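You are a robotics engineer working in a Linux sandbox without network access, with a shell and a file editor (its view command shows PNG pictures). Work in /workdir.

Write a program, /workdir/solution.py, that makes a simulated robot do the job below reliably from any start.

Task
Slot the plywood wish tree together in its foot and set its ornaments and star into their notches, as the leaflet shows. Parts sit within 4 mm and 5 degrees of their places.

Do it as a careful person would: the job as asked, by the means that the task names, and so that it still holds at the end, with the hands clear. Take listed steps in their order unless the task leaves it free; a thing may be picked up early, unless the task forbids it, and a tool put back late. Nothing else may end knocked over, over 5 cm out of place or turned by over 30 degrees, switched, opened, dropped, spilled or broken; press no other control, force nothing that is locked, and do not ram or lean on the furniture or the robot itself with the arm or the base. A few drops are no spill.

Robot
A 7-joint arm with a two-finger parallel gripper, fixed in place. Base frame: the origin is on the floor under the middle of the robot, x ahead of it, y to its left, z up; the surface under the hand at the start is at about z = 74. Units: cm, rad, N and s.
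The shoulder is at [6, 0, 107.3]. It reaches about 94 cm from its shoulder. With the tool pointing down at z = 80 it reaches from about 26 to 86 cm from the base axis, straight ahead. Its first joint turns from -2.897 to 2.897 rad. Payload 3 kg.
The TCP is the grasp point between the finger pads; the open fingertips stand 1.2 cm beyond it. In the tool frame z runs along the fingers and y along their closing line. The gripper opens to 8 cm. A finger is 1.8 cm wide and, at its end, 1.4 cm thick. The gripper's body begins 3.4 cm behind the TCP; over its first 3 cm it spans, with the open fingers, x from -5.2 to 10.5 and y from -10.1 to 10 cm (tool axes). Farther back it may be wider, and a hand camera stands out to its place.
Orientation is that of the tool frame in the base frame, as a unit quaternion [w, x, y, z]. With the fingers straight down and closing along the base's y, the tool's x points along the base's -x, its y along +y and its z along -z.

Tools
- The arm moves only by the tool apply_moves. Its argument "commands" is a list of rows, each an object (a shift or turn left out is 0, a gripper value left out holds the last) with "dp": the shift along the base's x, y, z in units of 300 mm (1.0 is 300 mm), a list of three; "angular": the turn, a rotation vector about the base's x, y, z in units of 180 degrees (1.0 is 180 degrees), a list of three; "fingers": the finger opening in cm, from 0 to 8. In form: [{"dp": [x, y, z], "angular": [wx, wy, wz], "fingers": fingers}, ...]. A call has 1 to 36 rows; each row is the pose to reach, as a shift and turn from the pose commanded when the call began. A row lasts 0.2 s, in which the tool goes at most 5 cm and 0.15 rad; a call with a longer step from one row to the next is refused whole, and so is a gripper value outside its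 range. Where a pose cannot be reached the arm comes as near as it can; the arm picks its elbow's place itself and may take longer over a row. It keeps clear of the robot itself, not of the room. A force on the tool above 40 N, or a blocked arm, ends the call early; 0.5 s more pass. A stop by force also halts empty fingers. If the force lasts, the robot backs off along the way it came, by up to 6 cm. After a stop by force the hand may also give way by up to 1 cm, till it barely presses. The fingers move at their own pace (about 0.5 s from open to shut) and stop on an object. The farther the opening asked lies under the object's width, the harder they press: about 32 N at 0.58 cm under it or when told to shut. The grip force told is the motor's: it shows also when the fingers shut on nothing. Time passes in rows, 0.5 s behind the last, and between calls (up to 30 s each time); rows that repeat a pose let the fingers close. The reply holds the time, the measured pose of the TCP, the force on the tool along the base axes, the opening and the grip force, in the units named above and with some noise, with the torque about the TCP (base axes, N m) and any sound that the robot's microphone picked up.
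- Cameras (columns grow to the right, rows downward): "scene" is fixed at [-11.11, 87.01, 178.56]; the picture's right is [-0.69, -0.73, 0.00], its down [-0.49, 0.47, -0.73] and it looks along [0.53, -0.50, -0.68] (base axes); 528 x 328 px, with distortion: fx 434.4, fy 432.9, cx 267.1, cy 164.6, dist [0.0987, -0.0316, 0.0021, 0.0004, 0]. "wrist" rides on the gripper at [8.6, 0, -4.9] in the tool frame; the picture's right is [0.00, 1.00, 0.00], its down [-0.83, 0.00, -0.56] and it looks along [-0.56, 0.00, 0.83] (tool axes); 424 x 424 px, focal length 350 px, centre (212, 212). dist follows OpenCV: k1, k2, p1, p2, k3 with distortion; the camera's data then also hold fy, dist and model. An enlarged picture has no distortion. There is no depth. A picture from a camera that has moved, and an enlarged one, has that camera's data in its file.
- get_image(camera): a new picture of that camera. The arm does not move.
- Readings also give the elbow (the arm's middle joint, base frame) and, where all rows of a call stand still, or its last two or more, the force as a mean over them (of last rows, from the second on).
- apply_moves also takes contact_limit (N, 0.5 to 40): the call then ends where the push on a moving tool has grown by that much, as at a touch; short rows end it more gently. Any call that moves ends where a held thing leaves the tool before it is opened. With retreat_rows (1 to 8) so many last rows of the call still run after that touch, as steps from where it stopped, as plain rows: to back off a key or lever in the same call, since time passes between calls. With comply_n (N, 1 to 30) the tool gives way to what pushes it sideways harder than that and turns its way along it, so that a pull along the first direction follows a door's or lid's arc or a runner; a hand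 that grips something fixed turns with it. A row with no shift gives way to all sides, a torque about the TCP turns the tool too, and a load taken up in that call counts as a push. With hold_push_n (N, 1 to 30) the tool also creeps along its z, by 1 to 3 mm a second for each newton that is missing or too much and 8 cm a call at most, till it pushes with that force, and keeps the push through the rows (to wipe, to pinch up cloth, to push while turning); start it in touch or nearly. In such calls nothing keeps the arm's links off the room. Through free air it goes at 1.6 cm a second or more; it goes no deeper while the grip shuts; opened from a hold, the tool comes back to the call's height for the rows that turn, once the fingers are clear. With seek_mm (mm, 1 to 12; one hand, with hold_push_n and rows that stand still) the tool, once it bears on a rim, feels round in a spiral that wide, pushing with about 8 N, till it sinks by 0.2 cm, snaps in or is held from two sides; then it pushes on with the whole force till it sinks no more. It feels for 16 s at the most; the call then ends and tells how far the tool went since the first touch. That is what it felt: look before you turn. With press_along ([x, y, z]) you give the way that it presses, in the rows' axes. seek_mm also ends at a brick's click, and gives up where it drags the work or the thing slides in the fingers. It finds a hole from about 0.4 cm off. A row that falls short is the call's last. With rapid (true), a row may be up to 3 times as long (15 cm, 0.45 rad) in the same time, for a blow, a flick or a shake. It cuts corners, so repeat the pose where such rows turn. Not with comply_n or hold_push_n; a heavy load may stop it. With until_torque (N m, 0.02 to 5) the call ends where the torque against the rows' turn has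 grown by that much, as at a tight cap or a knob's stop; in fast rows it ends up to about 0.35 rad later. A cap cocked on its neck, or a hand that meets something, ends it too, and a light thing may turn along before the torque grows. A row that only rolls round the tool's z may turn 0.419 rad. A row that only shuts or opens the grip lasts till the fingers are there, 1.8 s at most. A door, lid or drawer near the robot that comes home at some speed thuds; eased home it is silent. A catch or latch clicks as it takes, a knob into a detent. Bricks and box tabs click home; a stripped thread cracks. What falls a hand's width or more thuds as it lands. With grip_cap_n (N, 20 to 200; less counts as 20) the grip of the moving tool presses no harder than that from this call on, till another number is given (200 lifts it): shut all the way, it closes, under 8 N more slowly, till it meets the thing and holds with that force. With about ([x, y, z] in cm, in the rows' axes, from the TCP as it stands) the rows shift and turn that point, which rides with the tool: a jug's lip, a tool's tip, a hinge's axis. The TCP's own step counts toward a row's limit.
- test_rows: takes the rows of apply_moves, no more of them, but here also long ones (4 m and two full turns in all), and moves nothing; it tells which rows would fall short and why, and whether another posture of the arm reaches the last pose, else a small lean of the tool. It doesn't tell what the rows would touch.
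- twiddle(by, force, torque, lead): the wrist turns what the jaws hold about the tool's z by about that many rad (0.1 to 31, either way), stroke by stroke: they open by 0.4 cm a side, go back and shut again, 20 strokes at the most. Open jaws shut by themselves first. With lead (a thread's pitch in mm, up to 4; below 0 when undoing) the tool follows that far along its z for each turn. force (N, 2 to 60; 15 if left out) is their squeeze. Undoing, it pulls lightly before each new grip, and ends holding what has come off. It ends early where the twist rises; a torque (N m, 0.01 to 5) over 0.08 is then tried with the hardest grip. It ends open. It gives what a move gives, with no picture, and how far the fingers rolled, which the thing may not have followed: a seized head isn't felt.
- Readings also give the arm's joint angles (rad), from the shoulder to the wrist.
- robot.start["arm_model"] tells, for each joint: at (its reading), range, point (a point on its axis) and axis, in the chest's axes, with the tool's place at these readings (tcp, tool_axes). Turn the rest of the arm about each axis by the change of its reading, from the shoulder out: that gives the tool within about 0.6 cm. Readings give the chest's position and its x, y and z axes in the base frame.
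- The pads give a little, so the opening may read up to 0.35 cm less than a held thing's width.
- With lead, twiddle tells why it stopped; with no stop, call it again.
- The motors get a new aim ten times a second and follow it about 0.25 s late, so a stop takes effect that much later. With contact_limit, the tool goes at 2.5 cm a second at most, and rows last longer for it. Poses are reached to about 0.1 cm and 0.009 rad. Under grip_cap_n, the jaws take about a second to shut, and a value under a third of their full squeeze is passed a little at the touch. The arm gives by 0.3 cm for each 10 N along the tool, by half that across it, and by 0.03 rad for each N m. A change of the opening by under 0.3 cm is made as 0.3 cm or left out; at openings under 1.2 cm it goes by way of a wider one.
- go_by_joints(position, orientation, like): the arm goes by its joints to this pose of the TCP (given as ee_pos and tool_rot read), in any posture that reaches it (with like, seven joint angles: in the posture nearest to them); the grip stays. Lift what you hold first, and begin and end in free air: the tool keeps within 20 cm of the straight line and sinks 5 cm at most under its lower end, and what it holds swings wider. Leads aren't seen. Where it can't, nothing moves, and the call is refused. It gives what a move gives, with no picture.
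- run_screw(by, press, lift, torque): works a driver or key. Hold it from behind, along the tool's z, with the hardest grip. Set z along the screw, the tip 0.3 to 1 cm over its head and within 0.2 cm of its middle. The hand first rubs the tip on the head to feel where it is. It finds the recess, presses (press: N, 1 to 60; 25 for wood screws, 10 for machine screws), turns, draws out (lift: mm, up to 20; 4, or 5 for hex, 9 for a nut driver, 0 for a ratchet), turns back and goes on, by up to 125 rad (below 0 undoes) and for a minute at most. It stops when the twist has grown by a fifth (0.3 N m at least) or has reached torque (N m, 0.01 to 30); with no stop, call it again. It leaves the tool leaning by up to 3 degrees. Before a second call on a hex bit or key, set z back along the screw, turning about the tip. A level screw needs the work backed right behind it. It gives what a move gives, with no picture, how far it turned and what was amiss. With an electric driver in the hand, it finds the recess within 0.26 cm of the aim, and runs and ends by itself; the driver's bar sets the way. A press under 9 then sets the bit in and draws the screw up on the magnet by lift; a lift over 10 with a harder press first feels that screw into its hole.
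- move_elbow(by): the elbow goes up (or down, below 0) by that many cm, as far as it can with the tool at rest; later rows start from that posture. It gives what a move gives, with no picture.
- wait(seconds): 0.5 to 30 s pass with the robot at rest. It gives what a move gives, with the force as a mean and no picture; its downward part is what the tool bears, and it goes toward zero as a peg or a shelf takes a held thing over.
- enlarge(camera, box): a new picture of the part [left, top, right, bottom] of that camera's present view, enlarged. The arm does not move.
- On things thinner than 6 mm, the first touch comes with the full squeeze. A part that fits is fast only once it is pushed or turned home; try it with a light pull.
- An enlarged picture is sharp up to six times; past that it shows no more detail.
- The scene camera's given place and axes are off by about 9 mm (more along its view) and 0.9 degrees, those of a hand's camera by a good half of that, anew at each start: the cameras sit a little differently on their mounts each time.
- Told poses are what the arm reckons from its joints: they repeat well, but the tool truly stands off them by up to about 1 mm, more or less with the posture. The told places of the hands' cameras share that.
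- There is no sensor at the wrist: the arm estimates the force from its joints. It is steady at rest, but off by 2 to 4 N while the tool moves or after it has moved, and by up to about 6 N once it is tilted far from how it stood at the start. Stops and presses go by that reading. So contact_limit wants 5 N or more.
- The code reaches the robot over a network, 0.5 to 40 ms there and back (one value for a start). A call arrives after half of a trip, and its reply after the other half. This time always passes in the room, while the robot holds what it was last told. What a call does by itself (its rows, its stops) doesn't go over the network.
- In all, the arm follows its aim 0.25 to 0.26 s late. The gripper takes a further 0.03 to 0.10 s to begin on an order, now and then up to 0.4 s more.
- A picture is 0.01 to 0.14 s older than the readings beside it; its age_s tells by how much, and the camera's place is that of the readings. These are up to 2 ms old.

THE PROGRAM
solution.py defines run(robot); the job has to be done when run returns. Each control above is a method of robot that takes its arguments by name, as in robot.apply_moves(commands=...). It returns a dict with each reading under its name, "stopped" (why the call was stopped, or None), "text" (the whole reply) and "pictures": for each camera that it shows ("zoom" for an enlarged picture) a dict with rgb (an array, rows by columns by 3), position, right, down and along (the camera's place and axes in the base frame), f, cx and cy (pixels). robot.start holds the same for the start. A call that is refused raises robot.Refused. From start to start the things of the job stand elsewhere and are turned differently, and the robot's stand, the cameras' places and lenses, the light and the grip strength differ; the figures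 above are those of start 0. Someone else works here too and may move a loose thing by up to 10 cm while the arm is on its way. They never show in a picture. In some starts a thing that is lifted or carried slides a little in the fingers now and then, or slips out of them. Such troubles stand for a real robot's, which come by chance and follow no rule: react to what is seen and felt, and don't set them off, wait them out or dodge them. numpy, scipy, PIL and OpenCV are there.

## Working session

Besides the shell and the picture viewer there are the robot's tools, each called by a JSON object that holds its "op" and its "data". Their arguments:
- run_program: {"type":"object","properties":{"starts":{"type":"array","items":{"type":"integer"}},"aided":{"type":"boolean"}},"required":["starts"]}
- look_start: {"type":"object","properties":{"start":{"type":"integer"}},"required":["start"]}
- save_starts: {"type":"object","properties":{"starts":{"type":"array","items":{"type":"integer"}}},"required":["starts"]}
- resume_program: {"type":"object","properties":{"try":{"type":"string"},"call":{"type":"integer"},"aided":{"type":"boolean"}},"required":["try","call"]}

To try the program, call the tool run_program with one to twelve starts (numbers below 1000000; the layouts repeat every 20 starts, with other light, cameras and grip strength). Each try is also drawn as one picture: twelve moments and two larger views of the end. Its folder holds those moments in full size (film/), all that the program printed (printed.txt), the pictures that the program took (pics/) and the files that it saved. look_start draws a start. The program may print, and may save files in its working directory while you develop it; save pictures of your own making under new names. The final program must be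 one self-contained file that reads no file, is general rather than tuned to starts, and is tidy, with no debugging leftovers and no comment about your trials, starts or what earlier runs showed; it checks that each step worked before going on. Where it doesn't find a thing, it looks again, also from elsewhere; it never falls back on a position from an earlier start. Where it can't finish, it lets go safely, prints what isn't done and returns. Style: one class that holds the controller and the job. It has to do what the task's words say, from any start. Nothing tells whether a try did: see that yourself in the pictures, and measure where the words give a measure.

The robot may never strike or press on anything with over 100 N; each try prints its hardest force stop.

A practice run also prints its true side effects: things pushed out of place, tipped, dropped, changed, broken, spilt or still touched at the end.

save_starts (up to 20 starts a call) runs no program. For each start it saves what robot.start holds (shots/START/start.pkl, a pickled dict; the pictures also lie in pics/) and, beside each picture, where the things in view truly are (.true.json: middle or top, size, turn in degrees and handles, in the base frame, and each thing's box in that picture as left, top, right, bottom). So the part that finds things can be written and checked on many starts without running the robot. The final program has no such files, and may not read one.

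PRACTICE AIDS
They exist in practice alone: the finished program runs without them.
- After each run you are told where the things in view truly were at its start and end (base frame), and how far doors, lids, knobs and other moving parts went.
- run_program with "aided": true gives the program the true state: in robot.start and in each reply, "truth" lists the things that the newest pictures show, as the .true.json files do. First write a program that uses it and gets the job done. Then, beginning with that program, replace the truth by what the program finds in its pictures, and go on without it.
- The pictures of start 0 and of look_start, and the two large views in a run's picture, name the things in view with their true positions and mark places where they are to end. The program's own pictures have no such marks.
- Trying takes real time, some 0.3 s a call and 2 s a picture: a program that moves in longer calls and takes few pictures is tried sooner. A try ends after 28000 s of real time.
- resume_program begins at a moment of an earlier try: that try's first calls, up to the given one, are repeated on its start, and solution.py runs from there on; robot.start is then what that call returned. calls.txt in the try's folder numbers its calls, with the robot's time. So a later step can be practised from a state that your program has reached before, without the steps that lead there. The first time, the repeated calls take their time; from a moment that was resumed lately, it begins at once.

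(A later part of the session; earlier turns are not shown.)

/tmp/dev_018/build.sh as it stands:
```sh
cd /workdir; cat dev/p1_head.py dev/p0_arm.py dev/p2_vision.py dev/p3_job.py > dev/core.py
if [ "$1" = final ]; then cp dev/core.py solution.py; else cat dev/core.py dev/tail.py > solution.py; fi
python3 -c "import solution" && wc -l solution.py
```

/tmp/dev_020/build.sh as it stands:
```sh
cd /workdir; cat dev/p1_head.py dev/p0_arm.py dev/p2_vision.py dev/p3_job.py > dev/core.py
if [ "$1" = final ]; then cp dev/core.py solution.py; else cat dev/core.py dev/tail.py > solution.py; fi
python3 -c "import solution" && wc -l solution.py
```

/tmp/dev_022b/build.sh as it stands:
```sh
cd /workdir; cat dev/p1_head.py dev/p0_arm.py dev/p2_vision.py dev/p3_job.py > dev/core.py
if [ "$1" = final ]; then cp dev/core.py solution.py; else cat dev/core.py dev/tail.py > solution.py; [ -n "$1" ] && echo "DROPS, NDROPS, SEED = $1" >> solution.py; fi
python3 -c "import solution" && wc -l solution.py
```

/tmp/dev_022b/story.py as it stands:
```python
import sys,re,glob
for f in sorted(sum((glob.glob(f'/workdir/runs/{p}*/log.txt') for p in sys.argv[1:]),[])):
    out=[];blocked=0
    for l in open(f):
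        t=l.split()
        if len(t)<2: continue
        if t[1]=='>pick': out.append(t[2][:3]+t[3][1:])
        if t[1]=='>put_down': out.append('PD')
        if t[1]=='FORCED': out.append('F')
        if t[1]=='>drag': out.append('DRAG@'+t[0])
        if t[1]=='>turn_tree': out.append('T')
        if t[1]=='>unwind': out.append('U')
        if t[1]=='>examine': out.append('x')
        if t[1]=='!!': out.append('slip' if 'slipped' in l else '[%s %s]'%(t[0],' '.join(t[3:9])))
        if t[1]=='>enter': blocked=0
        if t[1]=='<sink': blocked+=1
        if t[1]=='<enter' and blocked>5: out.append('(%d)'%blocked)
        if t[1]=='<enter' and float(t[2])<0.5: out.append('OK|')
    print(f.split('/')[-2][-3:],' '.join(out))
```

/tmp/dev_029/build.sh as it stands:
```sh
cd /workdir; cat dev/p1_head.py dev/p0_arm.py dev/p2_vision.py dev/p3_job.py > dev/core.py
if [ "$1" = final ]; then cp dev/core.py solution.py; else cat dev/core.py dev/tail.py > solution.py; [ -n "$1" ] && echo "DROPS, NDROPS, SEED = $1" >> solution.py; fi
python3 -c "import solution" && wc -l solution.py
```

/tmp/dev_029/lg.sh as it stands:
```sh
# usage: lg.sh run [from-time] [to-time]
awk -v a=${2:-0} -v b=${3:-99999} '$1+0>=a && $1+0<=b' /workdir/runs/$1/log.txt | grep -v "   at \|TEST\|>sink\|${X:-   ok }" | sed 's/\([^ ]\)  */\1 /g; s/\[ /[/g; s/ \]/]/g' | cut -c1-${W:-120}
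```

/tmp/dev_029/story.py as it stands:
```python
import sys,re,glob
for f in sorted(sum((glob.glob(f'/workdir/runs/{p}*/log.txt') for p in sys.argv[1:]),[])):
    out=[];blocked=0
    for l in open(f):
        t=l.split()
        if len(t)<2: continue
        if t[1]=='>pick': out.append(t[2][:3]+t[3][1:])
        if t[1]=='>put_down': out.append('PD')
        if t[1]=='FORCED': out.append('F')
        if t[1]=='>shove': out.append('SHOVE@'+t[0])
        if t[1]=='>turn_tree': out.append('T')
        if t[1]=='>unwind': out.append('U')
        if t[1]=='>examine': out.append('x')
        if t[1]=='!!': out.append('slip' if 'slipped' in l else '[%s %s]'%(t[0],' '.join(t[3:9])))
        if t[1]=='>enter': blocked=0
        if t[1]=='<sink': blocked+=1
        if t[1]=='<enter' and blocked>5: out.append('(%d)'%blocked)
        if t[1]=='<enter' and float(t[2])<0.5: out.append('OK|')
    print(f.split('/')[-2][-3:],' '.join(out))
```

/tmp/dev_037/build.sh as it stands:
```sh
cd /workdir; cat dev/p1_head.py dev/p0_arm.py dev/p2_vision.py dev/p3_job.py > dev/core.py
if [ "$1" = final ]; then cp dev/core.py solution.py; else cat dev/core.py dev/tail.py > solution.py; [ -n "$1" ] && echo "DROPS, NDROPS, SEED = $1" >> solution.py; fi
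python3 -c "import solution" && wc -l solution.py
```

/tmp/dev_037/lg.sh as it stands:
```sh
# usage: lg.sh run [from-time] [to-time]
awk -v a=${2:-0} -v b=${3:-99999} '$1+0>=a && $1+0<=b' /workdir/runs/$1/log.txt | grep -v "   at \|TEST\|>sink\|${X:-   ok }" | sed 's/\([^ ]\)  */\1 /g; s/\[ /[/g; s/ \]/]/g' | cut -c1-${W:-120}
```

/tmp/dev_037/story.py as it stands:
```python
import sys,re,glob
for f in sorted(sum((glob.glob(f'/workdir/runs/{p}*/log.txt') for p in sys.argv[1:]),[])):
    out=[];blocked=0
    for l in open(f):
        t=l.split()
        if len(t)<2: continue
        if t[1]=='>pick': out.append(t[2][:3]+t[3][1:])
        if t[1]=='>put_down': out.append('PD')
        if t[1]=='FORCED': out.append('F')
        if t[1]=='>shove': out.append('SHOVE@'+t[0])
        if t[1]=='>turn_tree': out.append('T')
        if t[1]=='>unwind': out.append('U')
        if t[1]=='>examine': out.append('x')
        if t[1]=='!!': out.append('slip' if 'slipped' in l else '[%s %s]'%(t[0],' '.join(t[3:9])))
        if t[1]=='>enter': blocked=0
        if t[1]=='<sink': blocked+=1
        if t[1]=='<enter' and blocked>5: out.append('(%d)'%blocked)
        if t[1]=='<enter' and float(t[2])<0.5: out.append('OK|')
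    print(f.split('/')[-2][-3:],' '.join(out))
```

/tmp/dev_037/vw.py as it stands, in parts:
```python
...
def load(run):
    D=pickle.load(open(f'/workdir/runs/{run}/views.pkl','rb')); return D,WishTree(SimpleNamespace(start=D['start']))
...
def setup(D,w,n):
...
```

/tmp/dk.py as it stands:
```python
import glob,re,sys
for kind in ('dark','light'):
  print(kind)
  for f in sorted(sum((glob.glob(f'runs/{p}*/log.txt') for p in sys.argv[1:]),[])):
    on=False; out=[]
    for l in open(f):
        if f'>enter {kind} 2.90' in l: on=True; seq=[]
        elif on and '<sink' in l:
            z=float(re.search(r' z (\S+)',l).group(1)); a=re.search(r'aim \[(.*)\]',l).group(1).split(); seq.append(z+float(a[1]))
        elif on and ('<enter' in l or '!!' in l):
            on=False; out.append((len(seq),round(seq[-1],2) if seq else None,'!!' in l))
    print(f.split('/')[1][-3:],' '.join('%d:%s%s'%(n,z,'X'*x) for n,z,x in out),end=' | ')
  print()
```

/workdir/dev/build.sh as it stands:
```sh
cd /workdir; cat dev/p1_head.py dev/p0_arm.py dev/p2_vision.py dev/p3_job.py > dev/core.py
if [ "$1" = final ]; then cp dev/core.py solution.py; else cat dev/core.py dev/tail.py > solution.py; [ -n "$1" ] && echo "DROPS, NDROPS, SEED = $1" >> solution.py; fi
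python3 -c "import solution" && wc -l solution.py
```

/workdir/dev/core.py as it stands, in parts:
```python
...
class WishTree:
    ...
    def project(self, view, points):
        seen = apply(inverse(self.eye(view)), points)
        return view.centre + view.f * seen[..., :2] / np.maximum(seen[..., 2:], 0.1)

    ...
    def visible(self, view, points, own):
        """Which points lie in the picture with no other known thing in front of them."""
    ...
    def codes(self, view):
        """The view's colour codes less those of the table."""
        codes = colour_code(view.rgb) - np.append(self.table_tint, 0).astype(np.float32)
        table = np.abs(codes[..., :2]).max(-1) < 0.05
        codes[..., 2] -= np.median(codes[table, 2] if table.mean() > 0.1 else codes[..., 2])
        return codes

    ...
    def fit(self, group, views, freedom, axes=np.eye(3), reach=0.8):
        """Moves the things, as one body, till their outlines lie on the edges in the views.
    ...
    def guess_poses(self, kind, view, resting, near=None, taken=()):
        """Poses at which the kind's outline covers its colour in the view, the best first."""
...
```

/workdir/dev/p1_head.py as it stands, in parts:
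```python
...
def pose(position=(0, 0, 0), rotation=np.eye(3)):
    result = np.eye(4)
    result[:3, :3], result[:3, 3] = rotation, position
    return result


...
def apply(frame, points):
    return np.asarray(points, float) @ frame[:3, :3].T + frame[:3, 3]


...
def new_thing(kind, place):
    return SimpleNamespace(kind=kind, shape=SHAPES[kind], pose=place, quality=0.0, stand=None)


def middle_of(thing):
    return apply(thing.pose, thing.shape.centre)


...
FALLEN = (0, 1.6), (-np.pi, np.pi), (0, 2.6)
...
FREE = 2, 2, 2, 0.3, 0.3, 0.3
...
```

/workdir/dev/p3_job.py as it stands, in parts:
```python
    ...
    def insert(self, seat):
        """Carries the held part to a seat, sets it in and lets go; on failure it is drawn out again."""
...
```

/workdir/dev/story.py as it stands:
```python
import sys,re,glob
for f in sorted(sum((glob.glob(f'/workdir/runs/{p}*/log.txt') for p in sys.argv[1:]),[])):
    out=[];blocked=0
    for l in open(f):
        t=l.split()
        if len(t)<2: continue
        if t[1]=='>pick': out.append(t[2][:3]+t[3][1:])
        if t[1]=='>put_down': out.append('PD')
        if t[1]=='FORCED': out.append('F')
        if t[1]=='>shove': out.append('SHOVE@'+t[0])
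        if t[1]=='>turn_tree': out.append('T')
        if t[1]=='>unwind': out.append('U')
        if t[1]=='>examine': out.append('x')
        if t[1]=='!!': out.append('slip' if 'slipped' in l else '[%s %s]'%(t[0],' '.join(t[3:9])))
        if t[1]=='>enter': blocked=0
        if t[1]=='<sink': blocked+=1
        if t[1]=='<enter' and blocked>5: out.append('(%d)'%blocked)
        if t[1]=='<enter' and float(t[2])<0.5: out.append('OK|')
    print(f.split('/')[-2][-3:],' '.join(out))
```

{"op": "run_program", "data": {"starts": [197,168,198,201,190,175]}}

```text
start 197: the program ran to its end; ended at 242 s after 185 calls; force stops 0; side effects: none; picture: runs/038_start197/film.png
truly, at the start (base frame, cm): tree foot middle [69.0, 28.7, 75.3], turned -86.0 degrees; light green tree panel middle [64.7, 51.1, 83.1], turned -122.0 degrees; dark green tree panel middle [68.7, -0.5, 84.9], turned -89.0 degrees; ball ornament middle [44.1, 50.2, 76.9], turned -85.0 degrees; bell ornament middle [44.6, 43.6, 76.9], turned -85.0 degrees; parcel ornament middle [45.2, 37.1, 76.9], turned -85.0 degrees; parcel ornament middle [41.9, 21.2, 76.9], turned -95.0 degrees; star ornament middle [41.3, 14.7, 77.4], turned -95.0 degrees; ball ornament middle [40.7, 8.1, 76.9], turned -95.0 degrees; bell ornament middle [40.1, 1.5, 76.9], turned -95.0 degrees; ornament holder middle [41.0, 11.4, 74.8], turned -95.0 degrees; ornament holder middle [44.6, 43.6, 74.8], turned -85.0 degrees; panel holder middle [64.7, 51.1, 75.2], turned -122.0 degrees; panel holder middle [68.7, -0.5, 75.2], turned -89.0 degrees
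truly, at the end (base frame, cm): tree foot middle [68.9, 28.7, 75.3], turned -86.0 degrees; light green tree panel middle [68.9, 28.7, 83.3], turned 94.0 degrees; dark green tree panel middle [68.8, 28.7, 85.1], turned 4.0 degrees; ball ornament middle [44.1, 50.2, 76.9], turned -85.0 degrees; bell ornament middle [44.6, 43.6, 76.9], turned -85.0 degrees; parcel ornament middle [45.2, 37.1, 76.9], turned -85.0 degrees; parcel ornament middle [41.9, 21.2, 76.9], turned -95.0 degrees; star ornament middle [41.3, 14.7, 77.4], turned -95.0 degrees; ball ornament middle [40.7, 8.1, 76.9], turned -95.0 degrees; bell ornament middle [40.1, 1.5, 76.9], turned -95.0 degrees; ornament holder middle [41.0, 11.4, 74.8], turned -95.0 degrees
the tree is finished
filled li da

start 168: the program ran to its end; ended at 257 s after 208 calls; force stops 0; side effects: none; picture: runs/038_start168/film.png
truly, at the start (base frame, cm): tree foot middle [37.2, 64.7, 75.3], turned -33.0 degrees; light green tree panel middle [23.2, 82.5, 83.1], turned -15.0 degrees; dark green tree panel middle [55.3, 46.1, 84.9], turned -49.0 degrees; ball ornament middle [6.3, 76.5, 76.9], turned -39.0 degrees; bell ornament middle [11.5, 72.4, 76.9], turned -39.0 degrees; parcel ornament middle [16.6, 68.2, 76.9], turned -39.0 degrees; parcel ornament middle [39.9, 47.7, 76.9], turned -47.0 degrees; star ornament middle [44.4, 42.9, 77.4], turned -47.0 degrees; ball ornament middle [49.0, 38.1, 76.9], turned -47.0 degrees; bell ornament middle [53.5, 33.4, 76.9], turned -47.0 degrees
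truly, at the end (base frame, cm): tree foot middle [37.2, 64.7, 75.3], turned -33.0 degrees; light green tree panel middle [37.1, 64.7, 83.3], turned -33.0 degrees; dark green tree panel middle [37.1, 64.7, 85.2], turned 57.0 degrees; ball ornament middle [6.3, 76.5, 76.9], turned -39.0 degrees; bell ornament middle [11.5, 72.4, 76.9], turned -39.0 degrees; parcel ornament middle [16.6, 68.2, 76.9], turned -39.0 degrees; parcel ornament middle [39.9, 47.7, 76.9], turned -47.0 degrees; star ornament middle [44.4, 42.9, 77.4], turned -47.0 degrees; ball ornament middle [49.0, 38.1, 76.9], turned -47.0 degrees; bell ornament middle [53.5, 33.4, 76.9], turned -47.0 degrees
the tree is finished
filled li da

start 198: the program ran to its end; ended at 258 s after 211 calls; force stops 0; side effects: none; picture: runs/038_start198/film.png
truly, at the start (base frame, cm): tree foot middle [69.5, 14.8, 75.3], turned -179.0 degrees; light green tree panel middle [73.6, 40.6, 83.1], turned -66.0 degrees; dark green tree panel middle [78.2, -7.7, 84.9], turned -76.0 degrees; ball ornament middle [51.1, 44.4, 76.9], turned -116.0 degrees; bell ornament middle [48.3, 38.4, 76.9], turned -116.0 degrees; parcel ornament middle [45.5, 32.5, 76.9], turned -116.0 degrees; parcel ornament middle [48.2, 17.5, 76.9], turned -78.0 degrees; star ornament middle [49.6, 11.0, 77.4], turned -78.0 degrees; ball ornament middle [50.9, 4.6, 76.9], turned -78.0 degrees; bell ornament middle [52.2, -1.9, 76.9], turned -78.0 degrees; ornament holder middle [48.3, 38.4, 74.8], turned -116.0 degrees; ornament holder middle [50.2, 7.8, 74.8], turned -78.0 degrees; panel holder middle [73.6, 40.6, 75.2], turned -66.0 degrees
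truly, at the end (base frame, cm): tree foot middle [69.5, 14.8, 75.3], turned -179.0 degrees; light green tree panel middle [69.4, 14.8, 83.3], turned 1.0 degrees; dark green tree panel middle [69.5, 14.8, 85.2], turned -89.0 degrees; ball ornament middle [51.1, 44.4, 76.9], turned -116.0 degrees; bell ornament middle [48.3, 38.4, 76.9], turned -116.0 degrees; parcel ornament middle [45.5, 32.5, 76.9], turned -116.0 degrees; parcel ornament middle [48.2, 17.5, 76.9], turned -78.0 degrees; star ornament middle [49.6, 11.0, 77.4], turned -78.0 degrees; ball ornament middle [50.9, 4.6, 76.9], turned -78.0 degrees; bell ornament middle [52.2, -1.9, 76.9], turned -78.0 degrees; ornament holder middle [50.2, 7.8, 74.8], turned -78.0 degrees
the tree is finished
filled li da

start 201: the program ran to its end; ended at 366 s after 305 calls; force stops 0; side effects: none; picture: runs/038_start201/film.png
truly, at the start (base frame, cm): tree foot middle [52.7, 23.5, 75.3], turned 82.0 degrees; light green tree panel middle [72.8, 51.0, 83.1], turned -116.0 degrees; dark green tree panel middle [65.9, 8.3, 84.9], turned -88.0 degrees; ball ornament middle [59.7, 56.3, 76.9], turned -94.0 degrees; bell ornament middle [59.3, 49.8, 76.9], turned -94.0 degrees; parcel ornament middle [58.9, 43.2, 76.9], turned -94.0 degrees; parcel ornament middle [55.1, 9.3, 76.9], turned -99.0 degrees; star ornament middle [54.1, 2.8, 77.4], turned -99.0 degrees; ball ornament middle [53.0, -3.8, 76.9], turned -99.0 degrees; bell ornament middle [52.0, -10.3, 76.9], turned -99.0 degrees; ornament holder middle [53.6, -0.5, 74.8], turned -99.0 degrees; panel holder middle [65.9, 8.3, 75.2], turned -88.0 degrees; ornament holder middle [59.3, 49.8, 74.8], turned -94.0 degrees
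truly, at the end (base frame, cm): tree foot middle [52.8, 23.4, 75.3], turned 82.0 degrees; light green tree panel middle [52.8, 23.3, 83.3], turned 82.0 degrees; dark green tree panel middle [52.9, 23.4, 85.2], turned -7.0 degrees; ball ornament middle [59.7, 56.3, 76.9], turned -94.0 degrees; bell ornament middle [59.3, 49.8, 76.9], turned -94.0 degrees; parcel ornament middle [58.9, 43.2, 76.9], turned -94.0 degrees; parcel ornament middle [55.1, 9.3, 76.9], turned -99.0 degrees; star ornament middle [54.1, 2.8, 77.4], turned -99.0 degrees; ball ornament middle [53.0, -3.8, 76.9], turned -99.0 degrees; bell ornament middle [52.0, -10.3, 76.9], turned -99.0 degrees; ornament holder middle [53.6, -0.5, 74.8], turned -99.0 degrees
the tree is finished
filled li da

start 190: the program ran to its end; ended at 222 s after 184 calls; force stops 0; side effects: none; picture: runs/038_start190/film.png
truly, at the start (base frame, cm): tree foot middle [48.3, 61.7, 75.3], turned -42.0 degrees; light green tree panel middle [31.2, 82.0, 83.1], turned -35.0 degrees; dark green tree panel middle [63.9, 42.9, 84.9], turned -9.0 degrees; ball ornament middle [12.4, 66.0, 76.9], turned -24.0 degrees; bell ornament middle [18.4, 63.3, 76.9], turned -24.0 degrees; parcel ornament middle [24.4, 60.6, 76.9], turned -24.0 degrees; parcel ornament middle [36.5, 42.2, 76.9], turned -24.0 degrees; star ornament middle [42.5, 39.4, 77.4], turned -24.0 degrees; ball ornament middle [48.5, 36.7, 76.9], turned -24.0 degrees; bell ornament middle [54.5, 34.0, 76.9], turned -24.0 degrees; ornament holder middle [45.5, 38.1, 74.8], turned -24.0 degrees; ornament holder middle [18.4, 63.3, 74.8], turned -24.0 degrees; panel holder middle [63.9, 42.9, 75.2], turned -9.0 degrees
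truly, at the end (base frame, cm): tree foot middle [48.3, 61.7, 75.3], turned -42.0 degrees; light green tree panel middle [48.4, 61.7, 83.3], turned -42.0 degrees; dark green tree panel middle [48.4, 61.7, 85.1], turned 48.0 degrees; ball ornament middle [12.4, 66.0, 76.9], turned -24.0 degrees; bell ornament middle [18.4, 63.3, 76.9], turned -24.0 degrees; parcel ornament middle [24.4, 60.6, 76.9], turned -24.0 degrees; parcel ornament middle [36.5, 42.2, 76.9], turned -24.0 degrees; star ornament middle [42.5, 39.4, 77.4], turned -24.0 degrees; ball ornament middle [48.5, 36.7, 76.9], turned -24.0 degrees; bell ornament middle [54.5, 34.0, 76.9], turned -24.0 degrees
the tree is finished
filled li da

start 175: the program ran to its end; ended at 251 s after 200 calls; force stops 0; side effects: none; picture: runs/038_start175/film.png
truly, at the start (base frame, cm): tree foot middle [76.0, 25.1, 75.3], turned 96.0 degrees; light green tree panel middle [76.0, 53.8, 83.1], turned -63.0 degrees; dark green tree panel middle [73.0, -1.6, 84.9], turned -60.0 degrees; ball ornament middle [52.5, 48.1, 76.9], turned -56.0 degrees; bell ornament middle [56.2, 42.7, 76.9], turned -56.0 degrees; parcel ornament middle [59.9, 37.2, 76.9], turned -56.0 degrees; parcel ornament middle [53.2, 17.9, 76.9], turned -109.0 degrees; star ornament middle [51.0, 11.7, 77.4], turned -109.0 degrees; ball ornament middle [48.8, 5.5, 76.9], turned -109.0 degrees; bell ornament middle [46.6, -0.8, 76.9], turned -109.0 degrees; ornament holder middle [49.9, 8.6, 74.8], turned -109.0 degrees
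truly, at the end (base frame, cm): tree foot middle [76.0, 25.1, 75.3], turned 96.0 degrees; light green tree panel middle [76.0, 25.1, 83.3], turned -84.0 degrees; dark green tree panel middle [76.0, 25.1, 85.2], turned 6.0 degrees; ball ornament middle [52.5, 48.1, 76.9], turned -56.0 degrees; bell ornament middle [56.2, 42.7, 76.9], turned -56.0 degrees; parcel ornament middle [59.9, 37.2, 76.9], turned -56.0 degrees; parcel ornament middle [53.2, 17.9, 76.9], turned -109.0 degrees; star ornament middle [51.0, 11.7, 77.4], turned -109.0 degrees; ball ornament middle [48.8, 5.5, 76.9], turned -109.0 degrees; bell ornament middle [46.6, -0.8, 76.9], turned -109.0 degrees; ornament holder middle [49.9, 8.6, 74.8], turned -109.0 degrees
setback: the light slipped out of the fingers
the tree is finished
filled li da
```

```bash
cd /workdir && python3 /tmp/dk.py 038; python3 dev/story.py 038; sh dev/lg.sh 037_start196 520 600 | head -24;  sh dev/lg.sh 037_start191 325 360 | head
```

```text
dark
168 6:0.19 | 175 3:-0.03 | 190 4:-0.09 | 197 3:0.12 | 198 6:-0.14 | 201 8:-0.15 | 
light
168 1:-0.06 | 175 1:-0.01 | 190 1:-0.05 | 197 1:-0.05 | 198 1:-0.03 | 201 10:-0.27 | 
168 lig7.5/20 OK| dar2.2/-0 U (6) OK|
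175 lig7.5/28 slip U x lig7.5/28 OK| dar2.2/-0 OK|
190 lig7.5/20 OK| dar2.2/-0 OK|
197 x lig7.5/10 OK| dar2.2/-0 OK|
198 lig7.5/10 OK| dar2.2/-0 (6) OK|
201 x lig7.5/36 (10) OK| dar2.2/-0 (8) OK|
 520 >enter bell 3.50 0.00
 535 <sink x -0.01 z 0.03 yaw 0.000 h 0.92 aim [0. 0.]
 553 <sink x -0.09 z 0.03 yaw 0.002 h 0.12 aim [0. 0.04]
 553 <enter 0.11
 558 >check_seat bell
 562 fit bell v84 0.99 [73.19 3.67 78.48] d0.10 r4.6
 566 fit bell v86 0.99 [73.2 3.6 78.5] d0.05 r5.0
 566 !! check_seat the bell does not sit in its place
 566 >pick bell w0.8/18 
 578 >insert bell
 580 >enter bell 3.50 0.00
 596 <sink x 0.05 z 0.08 yaw 0.002 h 0.10 aim [0. 0.]
 596 fit bell v93 0.90 [73.33 3.75 78.5] d0.07 r2.4
 596 <enter 0.07
 600 >check_seat bell
 325 <sink x 0.02 z 0.01 yaw -0.002 h 0.14 aim [0. 0.]
 325 <enter 0.06
 330 >check_seat ball
 334 >pick ball w1.0/18 
 350 !! pick the fingers did not close on the ball as they should
 350 >search 
 359 fit holder v60 0.98 [61.62 64.79 75.48] d0.28 r0.3
```

```bash
cd /workdir && sh dev/build.sh && cat >> solution.py <<'E'
_run = run
def run(robot):
    _run(robot)
    seen = {}
    for cam in ('scene', 'wrist'):
        r = robot.get_image(camera=cam)
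        tr = r.get('truth') or []
        if isinstance(tr, dict): tr = sum((v if isinstance(v, list) else [v] for v in tr.values()), [])
        for t in tr:
            if 'holder' not in t['name']: seen[(t['name'][:6], tuple(t['centre']))] = t.get('tilt')
    print('TILT', ' '.join('%s:%s' % (k[0], v) for k, v in seen.items()))
E
```

```text
1890 solution.py
```

{"op": "run_program", "data": {"starts": [202,203,205,209,213,216], "aided": true}}

```text
start 202: the program ran to its end; ended at 2030 s after 1206 calls; force stops 1, the hardest at 40 N; side effects: none; picture: runs/039_start202/film.png
truly, at the start (base frame, cm): tree foot middle [71.5, 15.3, 75.3], turned 56.0 degrees; light green tree panel middle [68.4, 39.2, 83.1], turned -78.0 degrees; dark green tree panel middle [69.1, -4.6, 84.9], turned -128.0 degrees; ball ornament middle [50.9, 39.3, 76.9], turned -78.0 degrees; bell ornament middle [52.2, 32.8, 76.9], turned -78.0 degrees; parcel ornament middle [53.5, 26.3, 76.9], turned -78.0 degrees; parcel ornament middle [54.0, 12.5, 76.9], turned -89.0 degrees; star ornament middle [54.0, 5.9, 77.4], turned -89.0 degrees; ball ornament middle [54.1, -0.7, 76.9], turned -89.0 degrees; bell ornament middle [54.2, -7.3, 76.9], turned -89.0 degrees; ornament holder middle [52.2, 32.8, 74.8], turned -78.0 degrees; panel holder middle [68.4, 39.2, 75.2], turned -78.0 degrees
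truly, at the end (base frame, cm): tree foot middle [71.5, 15.5, 75.3], turned 151.0 degrees; light green tree panel middle [71.6, 15.5, 83.3], turned -29.0 degrees; dark green tree panel middle [71.6, 15.5, 85.2], turned 61.0 degrees; ball ornament middle [63.6, 19.9, 80.5], turned -119.0 degrees; bell ornament middle [67.1, 7.4, 80.5], turned 151.0 degrees; parcel ornament middle [66.7, 18.1, 86.2], turned 61.0 degrees; parcel ornament middle [76.6, 12.7, 86.2], turned -119.0 degrees; star ornament middle [71.6, 15.4, 94.9], turned -29.0 degrees; ball ornament middle [79.7, 11.0, 80.5], turned -119.0 degrees; bell ornament middle [76.1, 23.5, 80.5], turned -29.0 degrees; ornament holder middle [54.1, 2.6, 74.8], turned -89.0 degrees
setback: the bell cannot be set in as it is held
setback: the ball slipped out of the fingers
setback: the ball slipped out of the fingers
setback: the ball slipped out of the fingers
the tree is finished
filled li da be be ba ba pa pa st 
TILT tree f:0 light :0 dark g:0 ball o:0 bell o:0 parcel:0 parcel:0 star o:0 ball o:0 bell o:0

start 203: the program ran to its end; ended at 1140 s after 707 calls; force stops 0; side effects: none; picture: runs/039_start203/film.png
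truly, at the start (base frame, cm): tree foot middle [70.2, 11.6, 75.3], turned -179.0 degrees; light green tree panel middle [65.8, 37.7, 83.1], turned -87.0 degrees; dark green tree panel middle [66.6, -11.5, 84.9], turned -93.0 degrees; ball ornament middle [55.8, 47.7, 76.9], turned -120.0 degrees; bell ornament middle [52.5, 42.0, 76.9], turned -120.0 degrees; parcel ornament middle [49.2, 36.3, 76.9], turned -120.0 degrees; parcel ornament middle [53.1, 18.6, 76.9], turned -101.0 degrees; star ornament middle [51.8, 12.1, 77.4], turned -101.0 degrees; ball ornament middle [50.5, 5.7, 76.9], turned -101.0 degrees; bell ornament middle [49.2, -0.8, 76.9], turned -101.0 degrees; panel holder middle [66.6, -11.5, 75.2], turned -93.0 degrees; ornament holder middle [51.2, 8.9, 74.8], turned -101.0 degrees
truly, at the end (base frame, cm): tree foot middle [69.8, 13.2, 75.3], turned 106.0 degrees; light green tree panel middle [69.8, 13.2, 83.3], turned -73.0 degrees; dark green tree panel middle [69.8, 13.2, 85.1], turned -164.0 degrees; ball ornament middle [67.2, 22.0, 80.5], turned 17.0 degrees; bell ornament middle [60.9, 10.6, 80.5], turned 106.0 degrees; parcel ornament middle [71.5, 7.8, 86.2], turned 17.0 degrees; parcel ornament middle [68.2, 18.5, 86.2], turned 16.0 degrees; star ornament middle [69.8, 13.2, 94.9], turned -74.0 degrees; ball ornament middle [72.5, 4.4, 80.5], turned -163.0 degrees; bell ornament middle [78.6, 15.7, 80.5], turned -73.0 degrees; ornament holder middle [51.2, 8.9, 74.8], turned -101.0 degrees
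setback: the fingers did not close on the ball as they should
setback: the fingers did not close on the ball as they should
setback: the fingers did not close on the ball as they should
setback: the fingers did not close on the ball as they should
setback: the fingers did not close on the ball as they should
the tree is finished
filled li da be be ba ba pa pa st 
TILT tree f:0 light :0 dark g:0 ball o:0 bell o:0 parcel:0 parcel:0 star o:0 ball o:0 bell o:0

start 205: the program ran to its end; ended at 932 s after 651 calls; force stops 0; side effects: none; picture: runs/039_start205/film.png
truly, at the start (base frame, cm): tree foot middle [71.7, 12.2, 75.3], turned 150.0 degrees; light green tree panel middle [72.1, 40.8, 83.1], turned -101.0 degrees; dark green tree panel middle [69.9, -17.5, 84.9], turned -124.0 degrees; ball ornament middle [51.1, 36.4, 76.9], turned -97.0 degrees; bell ornament middle [50.3, 29.9, 76.9], turned -97.0 degrees; parcel ornament middle [49.4, 23.4, 76.9], turned -97.0 degrees; parcel ornament middle [51.5, 11.8, 76.9], turned -88.0 degrees; star ornament middle [51.7, 5.2, 77.4], turned -88.0 degrees; ball ornament middle [51.9, -1.4, 76.9], turned -88.0 degrees; bell ornament middle [52.2, -8.0, 76.9], turned -88.0 degrees; ornament holder middle [50.3, 29.9, 74.8], turned -97.0 degrees
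truly, at the end (base frame, cm): tree foot middle [72.0, 12.5, 75.3], turned -37.0 degrees; light green tree panel middle [72.1, 12.5, 83.3], turned 144.0 degrees; dark green tree panel middle [72.1, 12.5, 85.1], turned 53.0 degrees; ball ornament middle [79.5, 7.1, 80.5], turned 54.0 degrees; bell ornament middle [77.6, 19.9, 80.5], turned -37.0 degrees; parcel ornament middle [67.6, 15.8, 86.2], turned 54.0 degrees; parcel ornament middle [76.6, 9.2, 86.2], turned -127.0 degrees; star ornament middle [72.1, 12.5, 94.9], turned -37.0 degrees; ball ornament middle [64.7, 17.9, 80.5], turned 54.0 degrees; bell ornament middle [66.6, 5.1, 80.5], turned 143.0 degrees; ornament holder middle [51.8, 1.9, 74.8], turned -88.0 degrees
setback: the star slipped out of the fingers
the tree is finished
filled li da be be ba ba pa pa st 
TILT tree f:0 light :0 dark g:0 ball o:0 bell o:0 parcel:0 parcel:0 star o:0 ball o:0 bell o:0

start 209: the program ran to its end; ended at 807 s after 574 calls; force stops 0; side effects: none; picture: runs/039_start209/film.png
truly, at the start (base frame, cm): tree foot middle [45.6, 65.6, 75.3], turned -35.0 degrees; light green tree panel middle [32.9, 82.9, 83.1], turned -58.0 degrees; dark green tree panel middle [65.8, 47.0, 84.9], turned -69.0 degrees; ball ornament middle [18.3, 73.1, 76.9], turned -53.0 degrees; bell ornament middle [22.4, 67.9, 76.9], turned -53.0 degrees; parcel ornament middle [26.4, 62.6, 76.9], turned -53.0 degrees; parcel ornament middle [36.1, 44.8, 76.9], turned -44.0 degrees; star ornament middle [40.8, 40.2, 77.4], turned -44.0 degrees; ball ornament middle [45.6, 35.6, 76.9], turned -44.0 degrees; bell ornament middle [50.4, 31.0, 76.9], turned -44.0 degrees; ornament holder middle [43.2, 37.9, 74.8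], turned -44.0 degrees
truly, at the end (base frame, cm): tree foot middle [45.2, 65.6, 75.3], turned 134.0 degrees; light green tree panel middle [45.2, 65.6, 83.3], turned 134.0 degrees; dark green tree panel middle [45.2, 65.6, 85.2], turned 43.0 degrees; ball ornament middle [51.5, 59.0, 80.5], turned 45.0 degrees; bell ornament middle [51.9, 71.9, 80.5], turned 134.0 degrees; parcel ornament middle [41.3, 69.6, 86.2], turned -136.0 degrees; parcel ornament middle [49.0, 61.6, 86.2], turned -136.0 degrees; star ornament middle [45.2, 65.7, 94.9], turned -46.0 degrees; ball ornament middle [38.8, 72.2, 80.5], turned 44.0 degrees; bell ornament middle [38.5, 59.3, 80.5], turned 134.0 degrees
the tree is finished
filled li da be be ba ba pa pa st 
TILT tree f:0 light :0 dark g:0 ball o:0 bell o:0 parcel:0 parcel:0 star o:0 ball o:0 bell o:0

start 213: the program ran to its end; ended at 825 s after 621 calls; force stops 0; side effects: none; picture: runs/039_start213/film.png
truly, at the start (base frame, cm): tree foot middle [73.1, 20.7, 75.3], turned -150.0 degrees; light green tree panel middle [68.7, 49.9, 83.1], turned -101.0 degrees; dark green tree panel middle [67.2, -3.9, 84.9], turned -80.0 degrees; ball ornament middle [57.1, 50.9, 76.9], turned -103.0 degrees; bell ornament middle [55.6, 44.5, 76.9], turned -103.0 degrees; parcel ornament middle [54.1, 38.1, 76.9], turned -103.0 degrees; parcel ornament middle [51.4, 19.3, 76.9], turned -118.0 degrees; star ornament middle [48.3, 13.5, 77.4], turned -118.0 degrees; ball ornament middle [45.1, 7.7, 76.9], turned -118.0 degrees; bell ornament middle [42.0, 1.9, 76.9], turned -118.0 degrees; ornament holder middle [46.7, 10.6, 74.8], turned -118.0 degrees; ornament holder middle [55.6, 44.5, 74.8], turned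 -103.0 degrees
truly, at the end (base frame, cm): tree foot middle [73.0, 20.7, 75.3], turned -63.0 degrees; light green tree panel middle [73.1, 20.7, 83.3], turned 118.0 degrees; dark green tree panel middle [73.0, 20.7, 85.1], turned 27.0 degrees; ball ornament middle [77.3, 12.5, 80.5], turned 28.0 degrees; bell ornament middle [81.2, 24.9, 80.5], turned 117.0 degrees; parcel ornament middle [75.6, 15.7, 86.2], turned 28.0 degrees; parcel ornament middle [70.5, 25.6, 86.2], turned 28.0 degrees; star ornament middle [73.1, 20.7, 94.9], turned 118.0 degrees; ball ornament middle [68.8, 28.8, 80.5], turned 27.0 degrees; bell ornament middle [64.9, 16.5, 80.5], turned 117.0 degrees; ornament holder middle [46.7, 10.6, 74.8], turned -118.0 degrees
the tree is finished
filled li da be be ba ba pa pa st 
TILT tree f:0 light :0 dark g:0 ball o:0 bell o:0 parcel:0 star o:0 ball o:0 bell o:0 parcel:0

start 216: the program ran to its end; ended at 1768 s after 1149 calls; force stops 0; side effects: none; picture: runs/039_start216/film.png
truly, at the start (base frame, cm): tree foot middle [64.8, 9.6, 75.3], turned 178.0 degrees; light green tree panel middle [64.2, 41.9, 83.1], turned -122.0 degrees; dark green tree panel middle [80.8, -12.9, 84.9], turned -91.0 degrees; ball ornament middle [42.8, 34.4, 76.9], turned -97.0 degrees; bell ornament middle [42.0, 27.9, 76.9], turned -97.0 degrees; parcel ornament middle [41.1, 21.3, 76.9], turned -97.0 degrees; parcel ornament middle [51.8, 9.4, 76.9], turned -106.0 degrees; star ornament middle [50.0, 3.0, 77.4], turned -106.0 degrees; ball ornament middle [48.2, -3.4, 76.9], turned -106.0 degrees; bell ornament middle [46.4, -9.7, 76.9], turned -106.0 degrees; ornament holder middle [42.0, 27.9, 74.8], turned -97.0 degrees
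truly, at the end (base frame, cm): tree foot middle [66.8, 6.5, 75.3], turned 130.0 degrees; light green tree panel middle [66.8, 6.5, 83.3], turned -51.0 degrees; dark green tree panel middle [66.8, 6.5, 85.1], turned -140.0 degrees; ball ornament middle [72.6, -0.6, 80.5], turned -141.0 degrees; bell ornament middle [59.8, 0.6, 80.5], turned 130.0 degrees; parcel ornament middle [70.3, 2.1, 86.2], turned -140.0 degrees; parcel ornament middle [63.3, 10.9, 86.2], turned 39.0 degrees; star ornament middle [74.8, -18.6, 75.4], turned 106.0 degrees; ball ornament middle [61.0, 13.6, 80.5], turned 39.0 degrees; bell ornament middle [73.8, 12.5, 80.5], turned -50.0 degrees; ornament holder middle [49.1, -0.2, 74.8], turned -106.0 degrees
setback: the star slipped out of the fingers
setback: the star slipped out of the fingers
setback: a star is not to be found
setback: a star is not to be found
setback: a star is not to be found
setback: a star is not to be found
not done: light (not checked), dark (not checked), bell (not checked), bell (not checked), ball (not checked), ball (not checked), parcel (not checked), parcel (not checked), star (not set)
filled li da be be ba ba pa pa -- 
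TILT tree f:0 light :0 dark g:0 ball o:0 bell o:0 parcel:0 parcel:0 star o:114 ball o:0 bell o:0
```

```bash
cd /workdir && python3 dev/story.py 039 | cut -c1-420; grep -n "slipped\|>search\|detect star\|>examine\|fit star\|!!" runs/039_start216/log.txt | sed 's/  */ /g' | cut -c1-100 | tail -48 | head -42
```

```text
202 lig7.5/10 OK| dar2.2/-0 OK| bel0.8/18 OK| bel0.8/18 [321 the bell cannot be set in] PD (7) OK| bel0.8/18 OK| bal1.0/18 slip x SHOVE@538 x SHOVE@592 x SHOVE@657 x SHOVE@722 x SHOVE@784 x SHOVE@849 x SHOVE@915 x U SHOVE@982 x bal4.5/90 PD x U bal1.0/18 OK| T bal4.2/50 slip U x T bal4.2/66 PD x bal4.2/50 slip x T bal4.5/90 PD x U T T bal4.2/50 OK| U par3.4/25 OK| T par3.4/18 OK| sta5.7/-0 OK|
203 lig7.5/10 OK| U dar2.2/-0 OK| bel0.8/18 OK| T bel0.8/18 OK| bal1.0/18 OK| T bal1.0/18 [522 the fingers did not close on] x bal1.0/18 [561 the fingers did not close on] x bal1.0/18 U [604 the fingers did not close on] x bal1.0/18 [642 the fingers did not close on] x bal1.0/18 [679 the fingers did not close on] x bal1.0/18 OK| par3.4/25 OK| T T par3.4/18 OK| sta5.7/-0 OK|
205 lig7.5/10 OK| dar2.2/-0 OK| bel0.8/18 OK| bal1.0/18 OK| T bal1.0/18 OK| T bel0.8/18 OK| par3.4/18 OK| T par3.4/25 OK| sta5.7/-0 slip x sta5.7/-0 OK|
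209 lig7.5/36 OK| T dar2.2/10 OK| bel0.8/18 OK| bal4.2/36 OK| T bel0.8/18 OK| bal1.0/18 OK| par3.4/18 OK| T par3.4/25 OK| sta5.7/-0 OK|
213 lig7.5/10 (16) OK| dar2.2/-0 OK| bel0.8/18 OK| bel0.8/18 OK| T bal4.2/36 OK| bal1.0/18 OK| par3.4/25 OK| par3.4/25 OK| sta5.7/10 OK| U
216 U x lig7.5/10 OK| dar2.2/-0 (6) OK| bel0.8/18 OK| T bal1.0/18 OK| bal1.0/18 OK| T bel0.8/18 OK| U par3.4/25 OK| T T par3.4/18 OK| sta5.7/-0 slip x sta5.7/-0 U slip U T [1270 a star is not to be] U T [1434 a star is not to be] U T [1602 a star is not to be] U T [1764 a star is not to be]
64: 81 >examine light
690: 970 !! insert the star slipped out of the fingers
691: 970 >search 
696: 974 detect star v148 0.87 [49.82 3.72 75.92]
697: 974 >examine star
700: 981 detect star v149 0.97 [50. 3.73 75.5 ]
701: 981 detect star v150 0.98 [50.01 3.87 75.4 ]
702: 981 fit star v149 0.93 [50.13 3.77 75.23] d0.77 r1.0
703: 981 fit star v149 0.94 [50.13 3.77 75.23] d0.31 r0.6
704: 981 fit star v149 0.94 [50.13 3.77 75.23] d0.25 r0.7
756:1091 !! insert the star slipped out of the fingers
757:1091 >search 
758:1091 >search_seat star
761:1095 fit star v171 0.00 [68.69 6.71 92.27] d0.00 r0.0
762:1095 fit star v171 0.00 [68.69 6.71 93.67] d0.00 r0.0
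763:1095 fit star v171 0.00 [68.69 6.71 95.07] d0.00 r0.0
856:1270 !! search a star is not to be found
857:1270 >search 
858:1270 >search_seat star
860:1278 fit star v200 0.00 [67.2 6.64 92.15] d0.00 r0.0
861:1278 fit star v200 0.00 [67.2 6.64 93.55] d0.00 r0.0
862:1278 fit star v200 0.00 [67.2 6.64 94.95] d0.00 r0.0
948:1434 !! search a star is not to be found
949:1434 >search 
950:1434 >search_seat star
952:1439 fit star v227 0.00 [66.9 6.44 92.26] d0.00 r0.0
953:1439 fit star v227 0.00 [66.9 6.44 93.66] d0.00 r0.0
954:1439 fit star v227 0.00 [66.9 6.44 95.06] d0.00 r0.0
1041:1602 !! search a star is not to be found
1042:1602 >search 
1043:1602 >search_seat star
1045:1608 fit star v254 0.00 [66.93 6.49 92.13] d0.00 r0.0
1046:1608 fit star v254 0.00 [66.93 6.49 93.53] d0.00 r0.0
1047:1608 fit star v254 0.00 [66.93 6.49 94.93] d0.00 r0.0
1132:1764 !! search a star is not to be found
```

View /workdir/runs/039_start216/film.png

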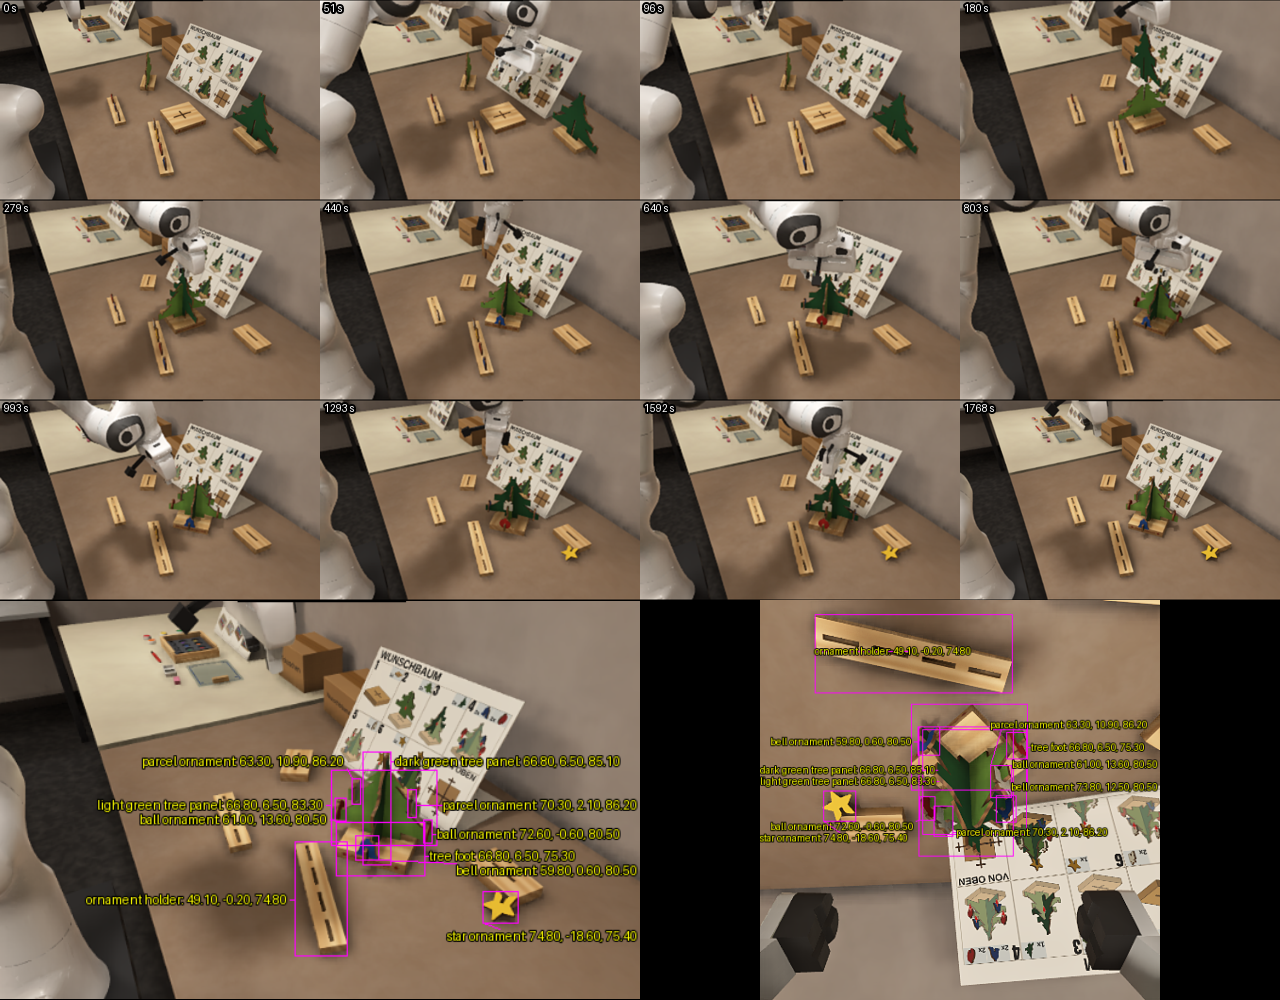

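```bash
cd /workdir && cat > /tmp/st.py <<'E'
import sys; sys.path.insert(0,'/workdir/dev')
from vw import *
D,w=load('039_start216'); P=np.array([74.8,-18.6,75.4])
for n in range(171,200):
    v,_=setup(D,w,n); px=w.project(v,P[None])[0]
    if not (10<px[0]<414 and 10<px[1]<414): continue
    c=w.codes(v)[int(px[1]),int(px[0])]
    gs=w.guess_poses('star',v,FALLEN,(w.shoulder,100))
    out=[]
    for g in gs:
        t=new_thing('star',g); q=w.fit([t],[v],FREE,reach=0.25+0.05*t.shape.radius)
        rim=apply(t.pose,np.c_[t.shape.rim,np.full(len(t.shape.rim),t.shape.half)])
        out.append('%s q%.2f vis%.2f'%(middle_of(t).round(1),q,w.visible(v,rim,t).mean()))
    print(n,px.round(),c,v.rgb[int(px[1]),int(px[0])].round(),out[:2])
print([(t.kind,t.pose[:3,3]) for t in w.things if t.kind in('holder','leaflet')], w.table_tint)
E
OMP_NUM_THREADS=1 python3 /tmp/st.py
```

```text
172 [ 19. 281.] [-0.01  0.9   0.18] [220. 184.  54.] []
174 [ 95. 345.] [-0.01  0.92  0.21] [203. 171.  49.] []
175 [ 64. 200.] [-0.01  0.89  0.16] [211. 177.  52.] []
176 [ 62. 318.] [-0.11 -0.14 -0.97] [41. 38. 34.] []
179 [265. 215.] [-0.02  0.86  0.22] [217. 184.  56.] []
180 [269. 339.] [-0.02  0.87  0.2 ] [221. 187.  57.] []
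187 [ 85. 286.] [0.01 0.94 0.1 ] [205. 168.  46.] []
188 [275. 344.] [-0.02  0.87  0.28] [225. 190.  58.] []
191 [141. 362.] [-0.02  0.88  0.26] [207. 174.  52.] []
194 [ 53. 273.] [0.01 0.94 0.09] [211. 173.  48.] []
195 [293. 365.] [-0.01  0.93  0.17] [211. 177.  50.] []
[('leaflet', array([84.13, 22.79, 87.86])), ('holder', array([64.23, 41.43, 75.43])), ('holder', array([ 80.56, -12.91,  75.31]))] [0.18 0.23]
```

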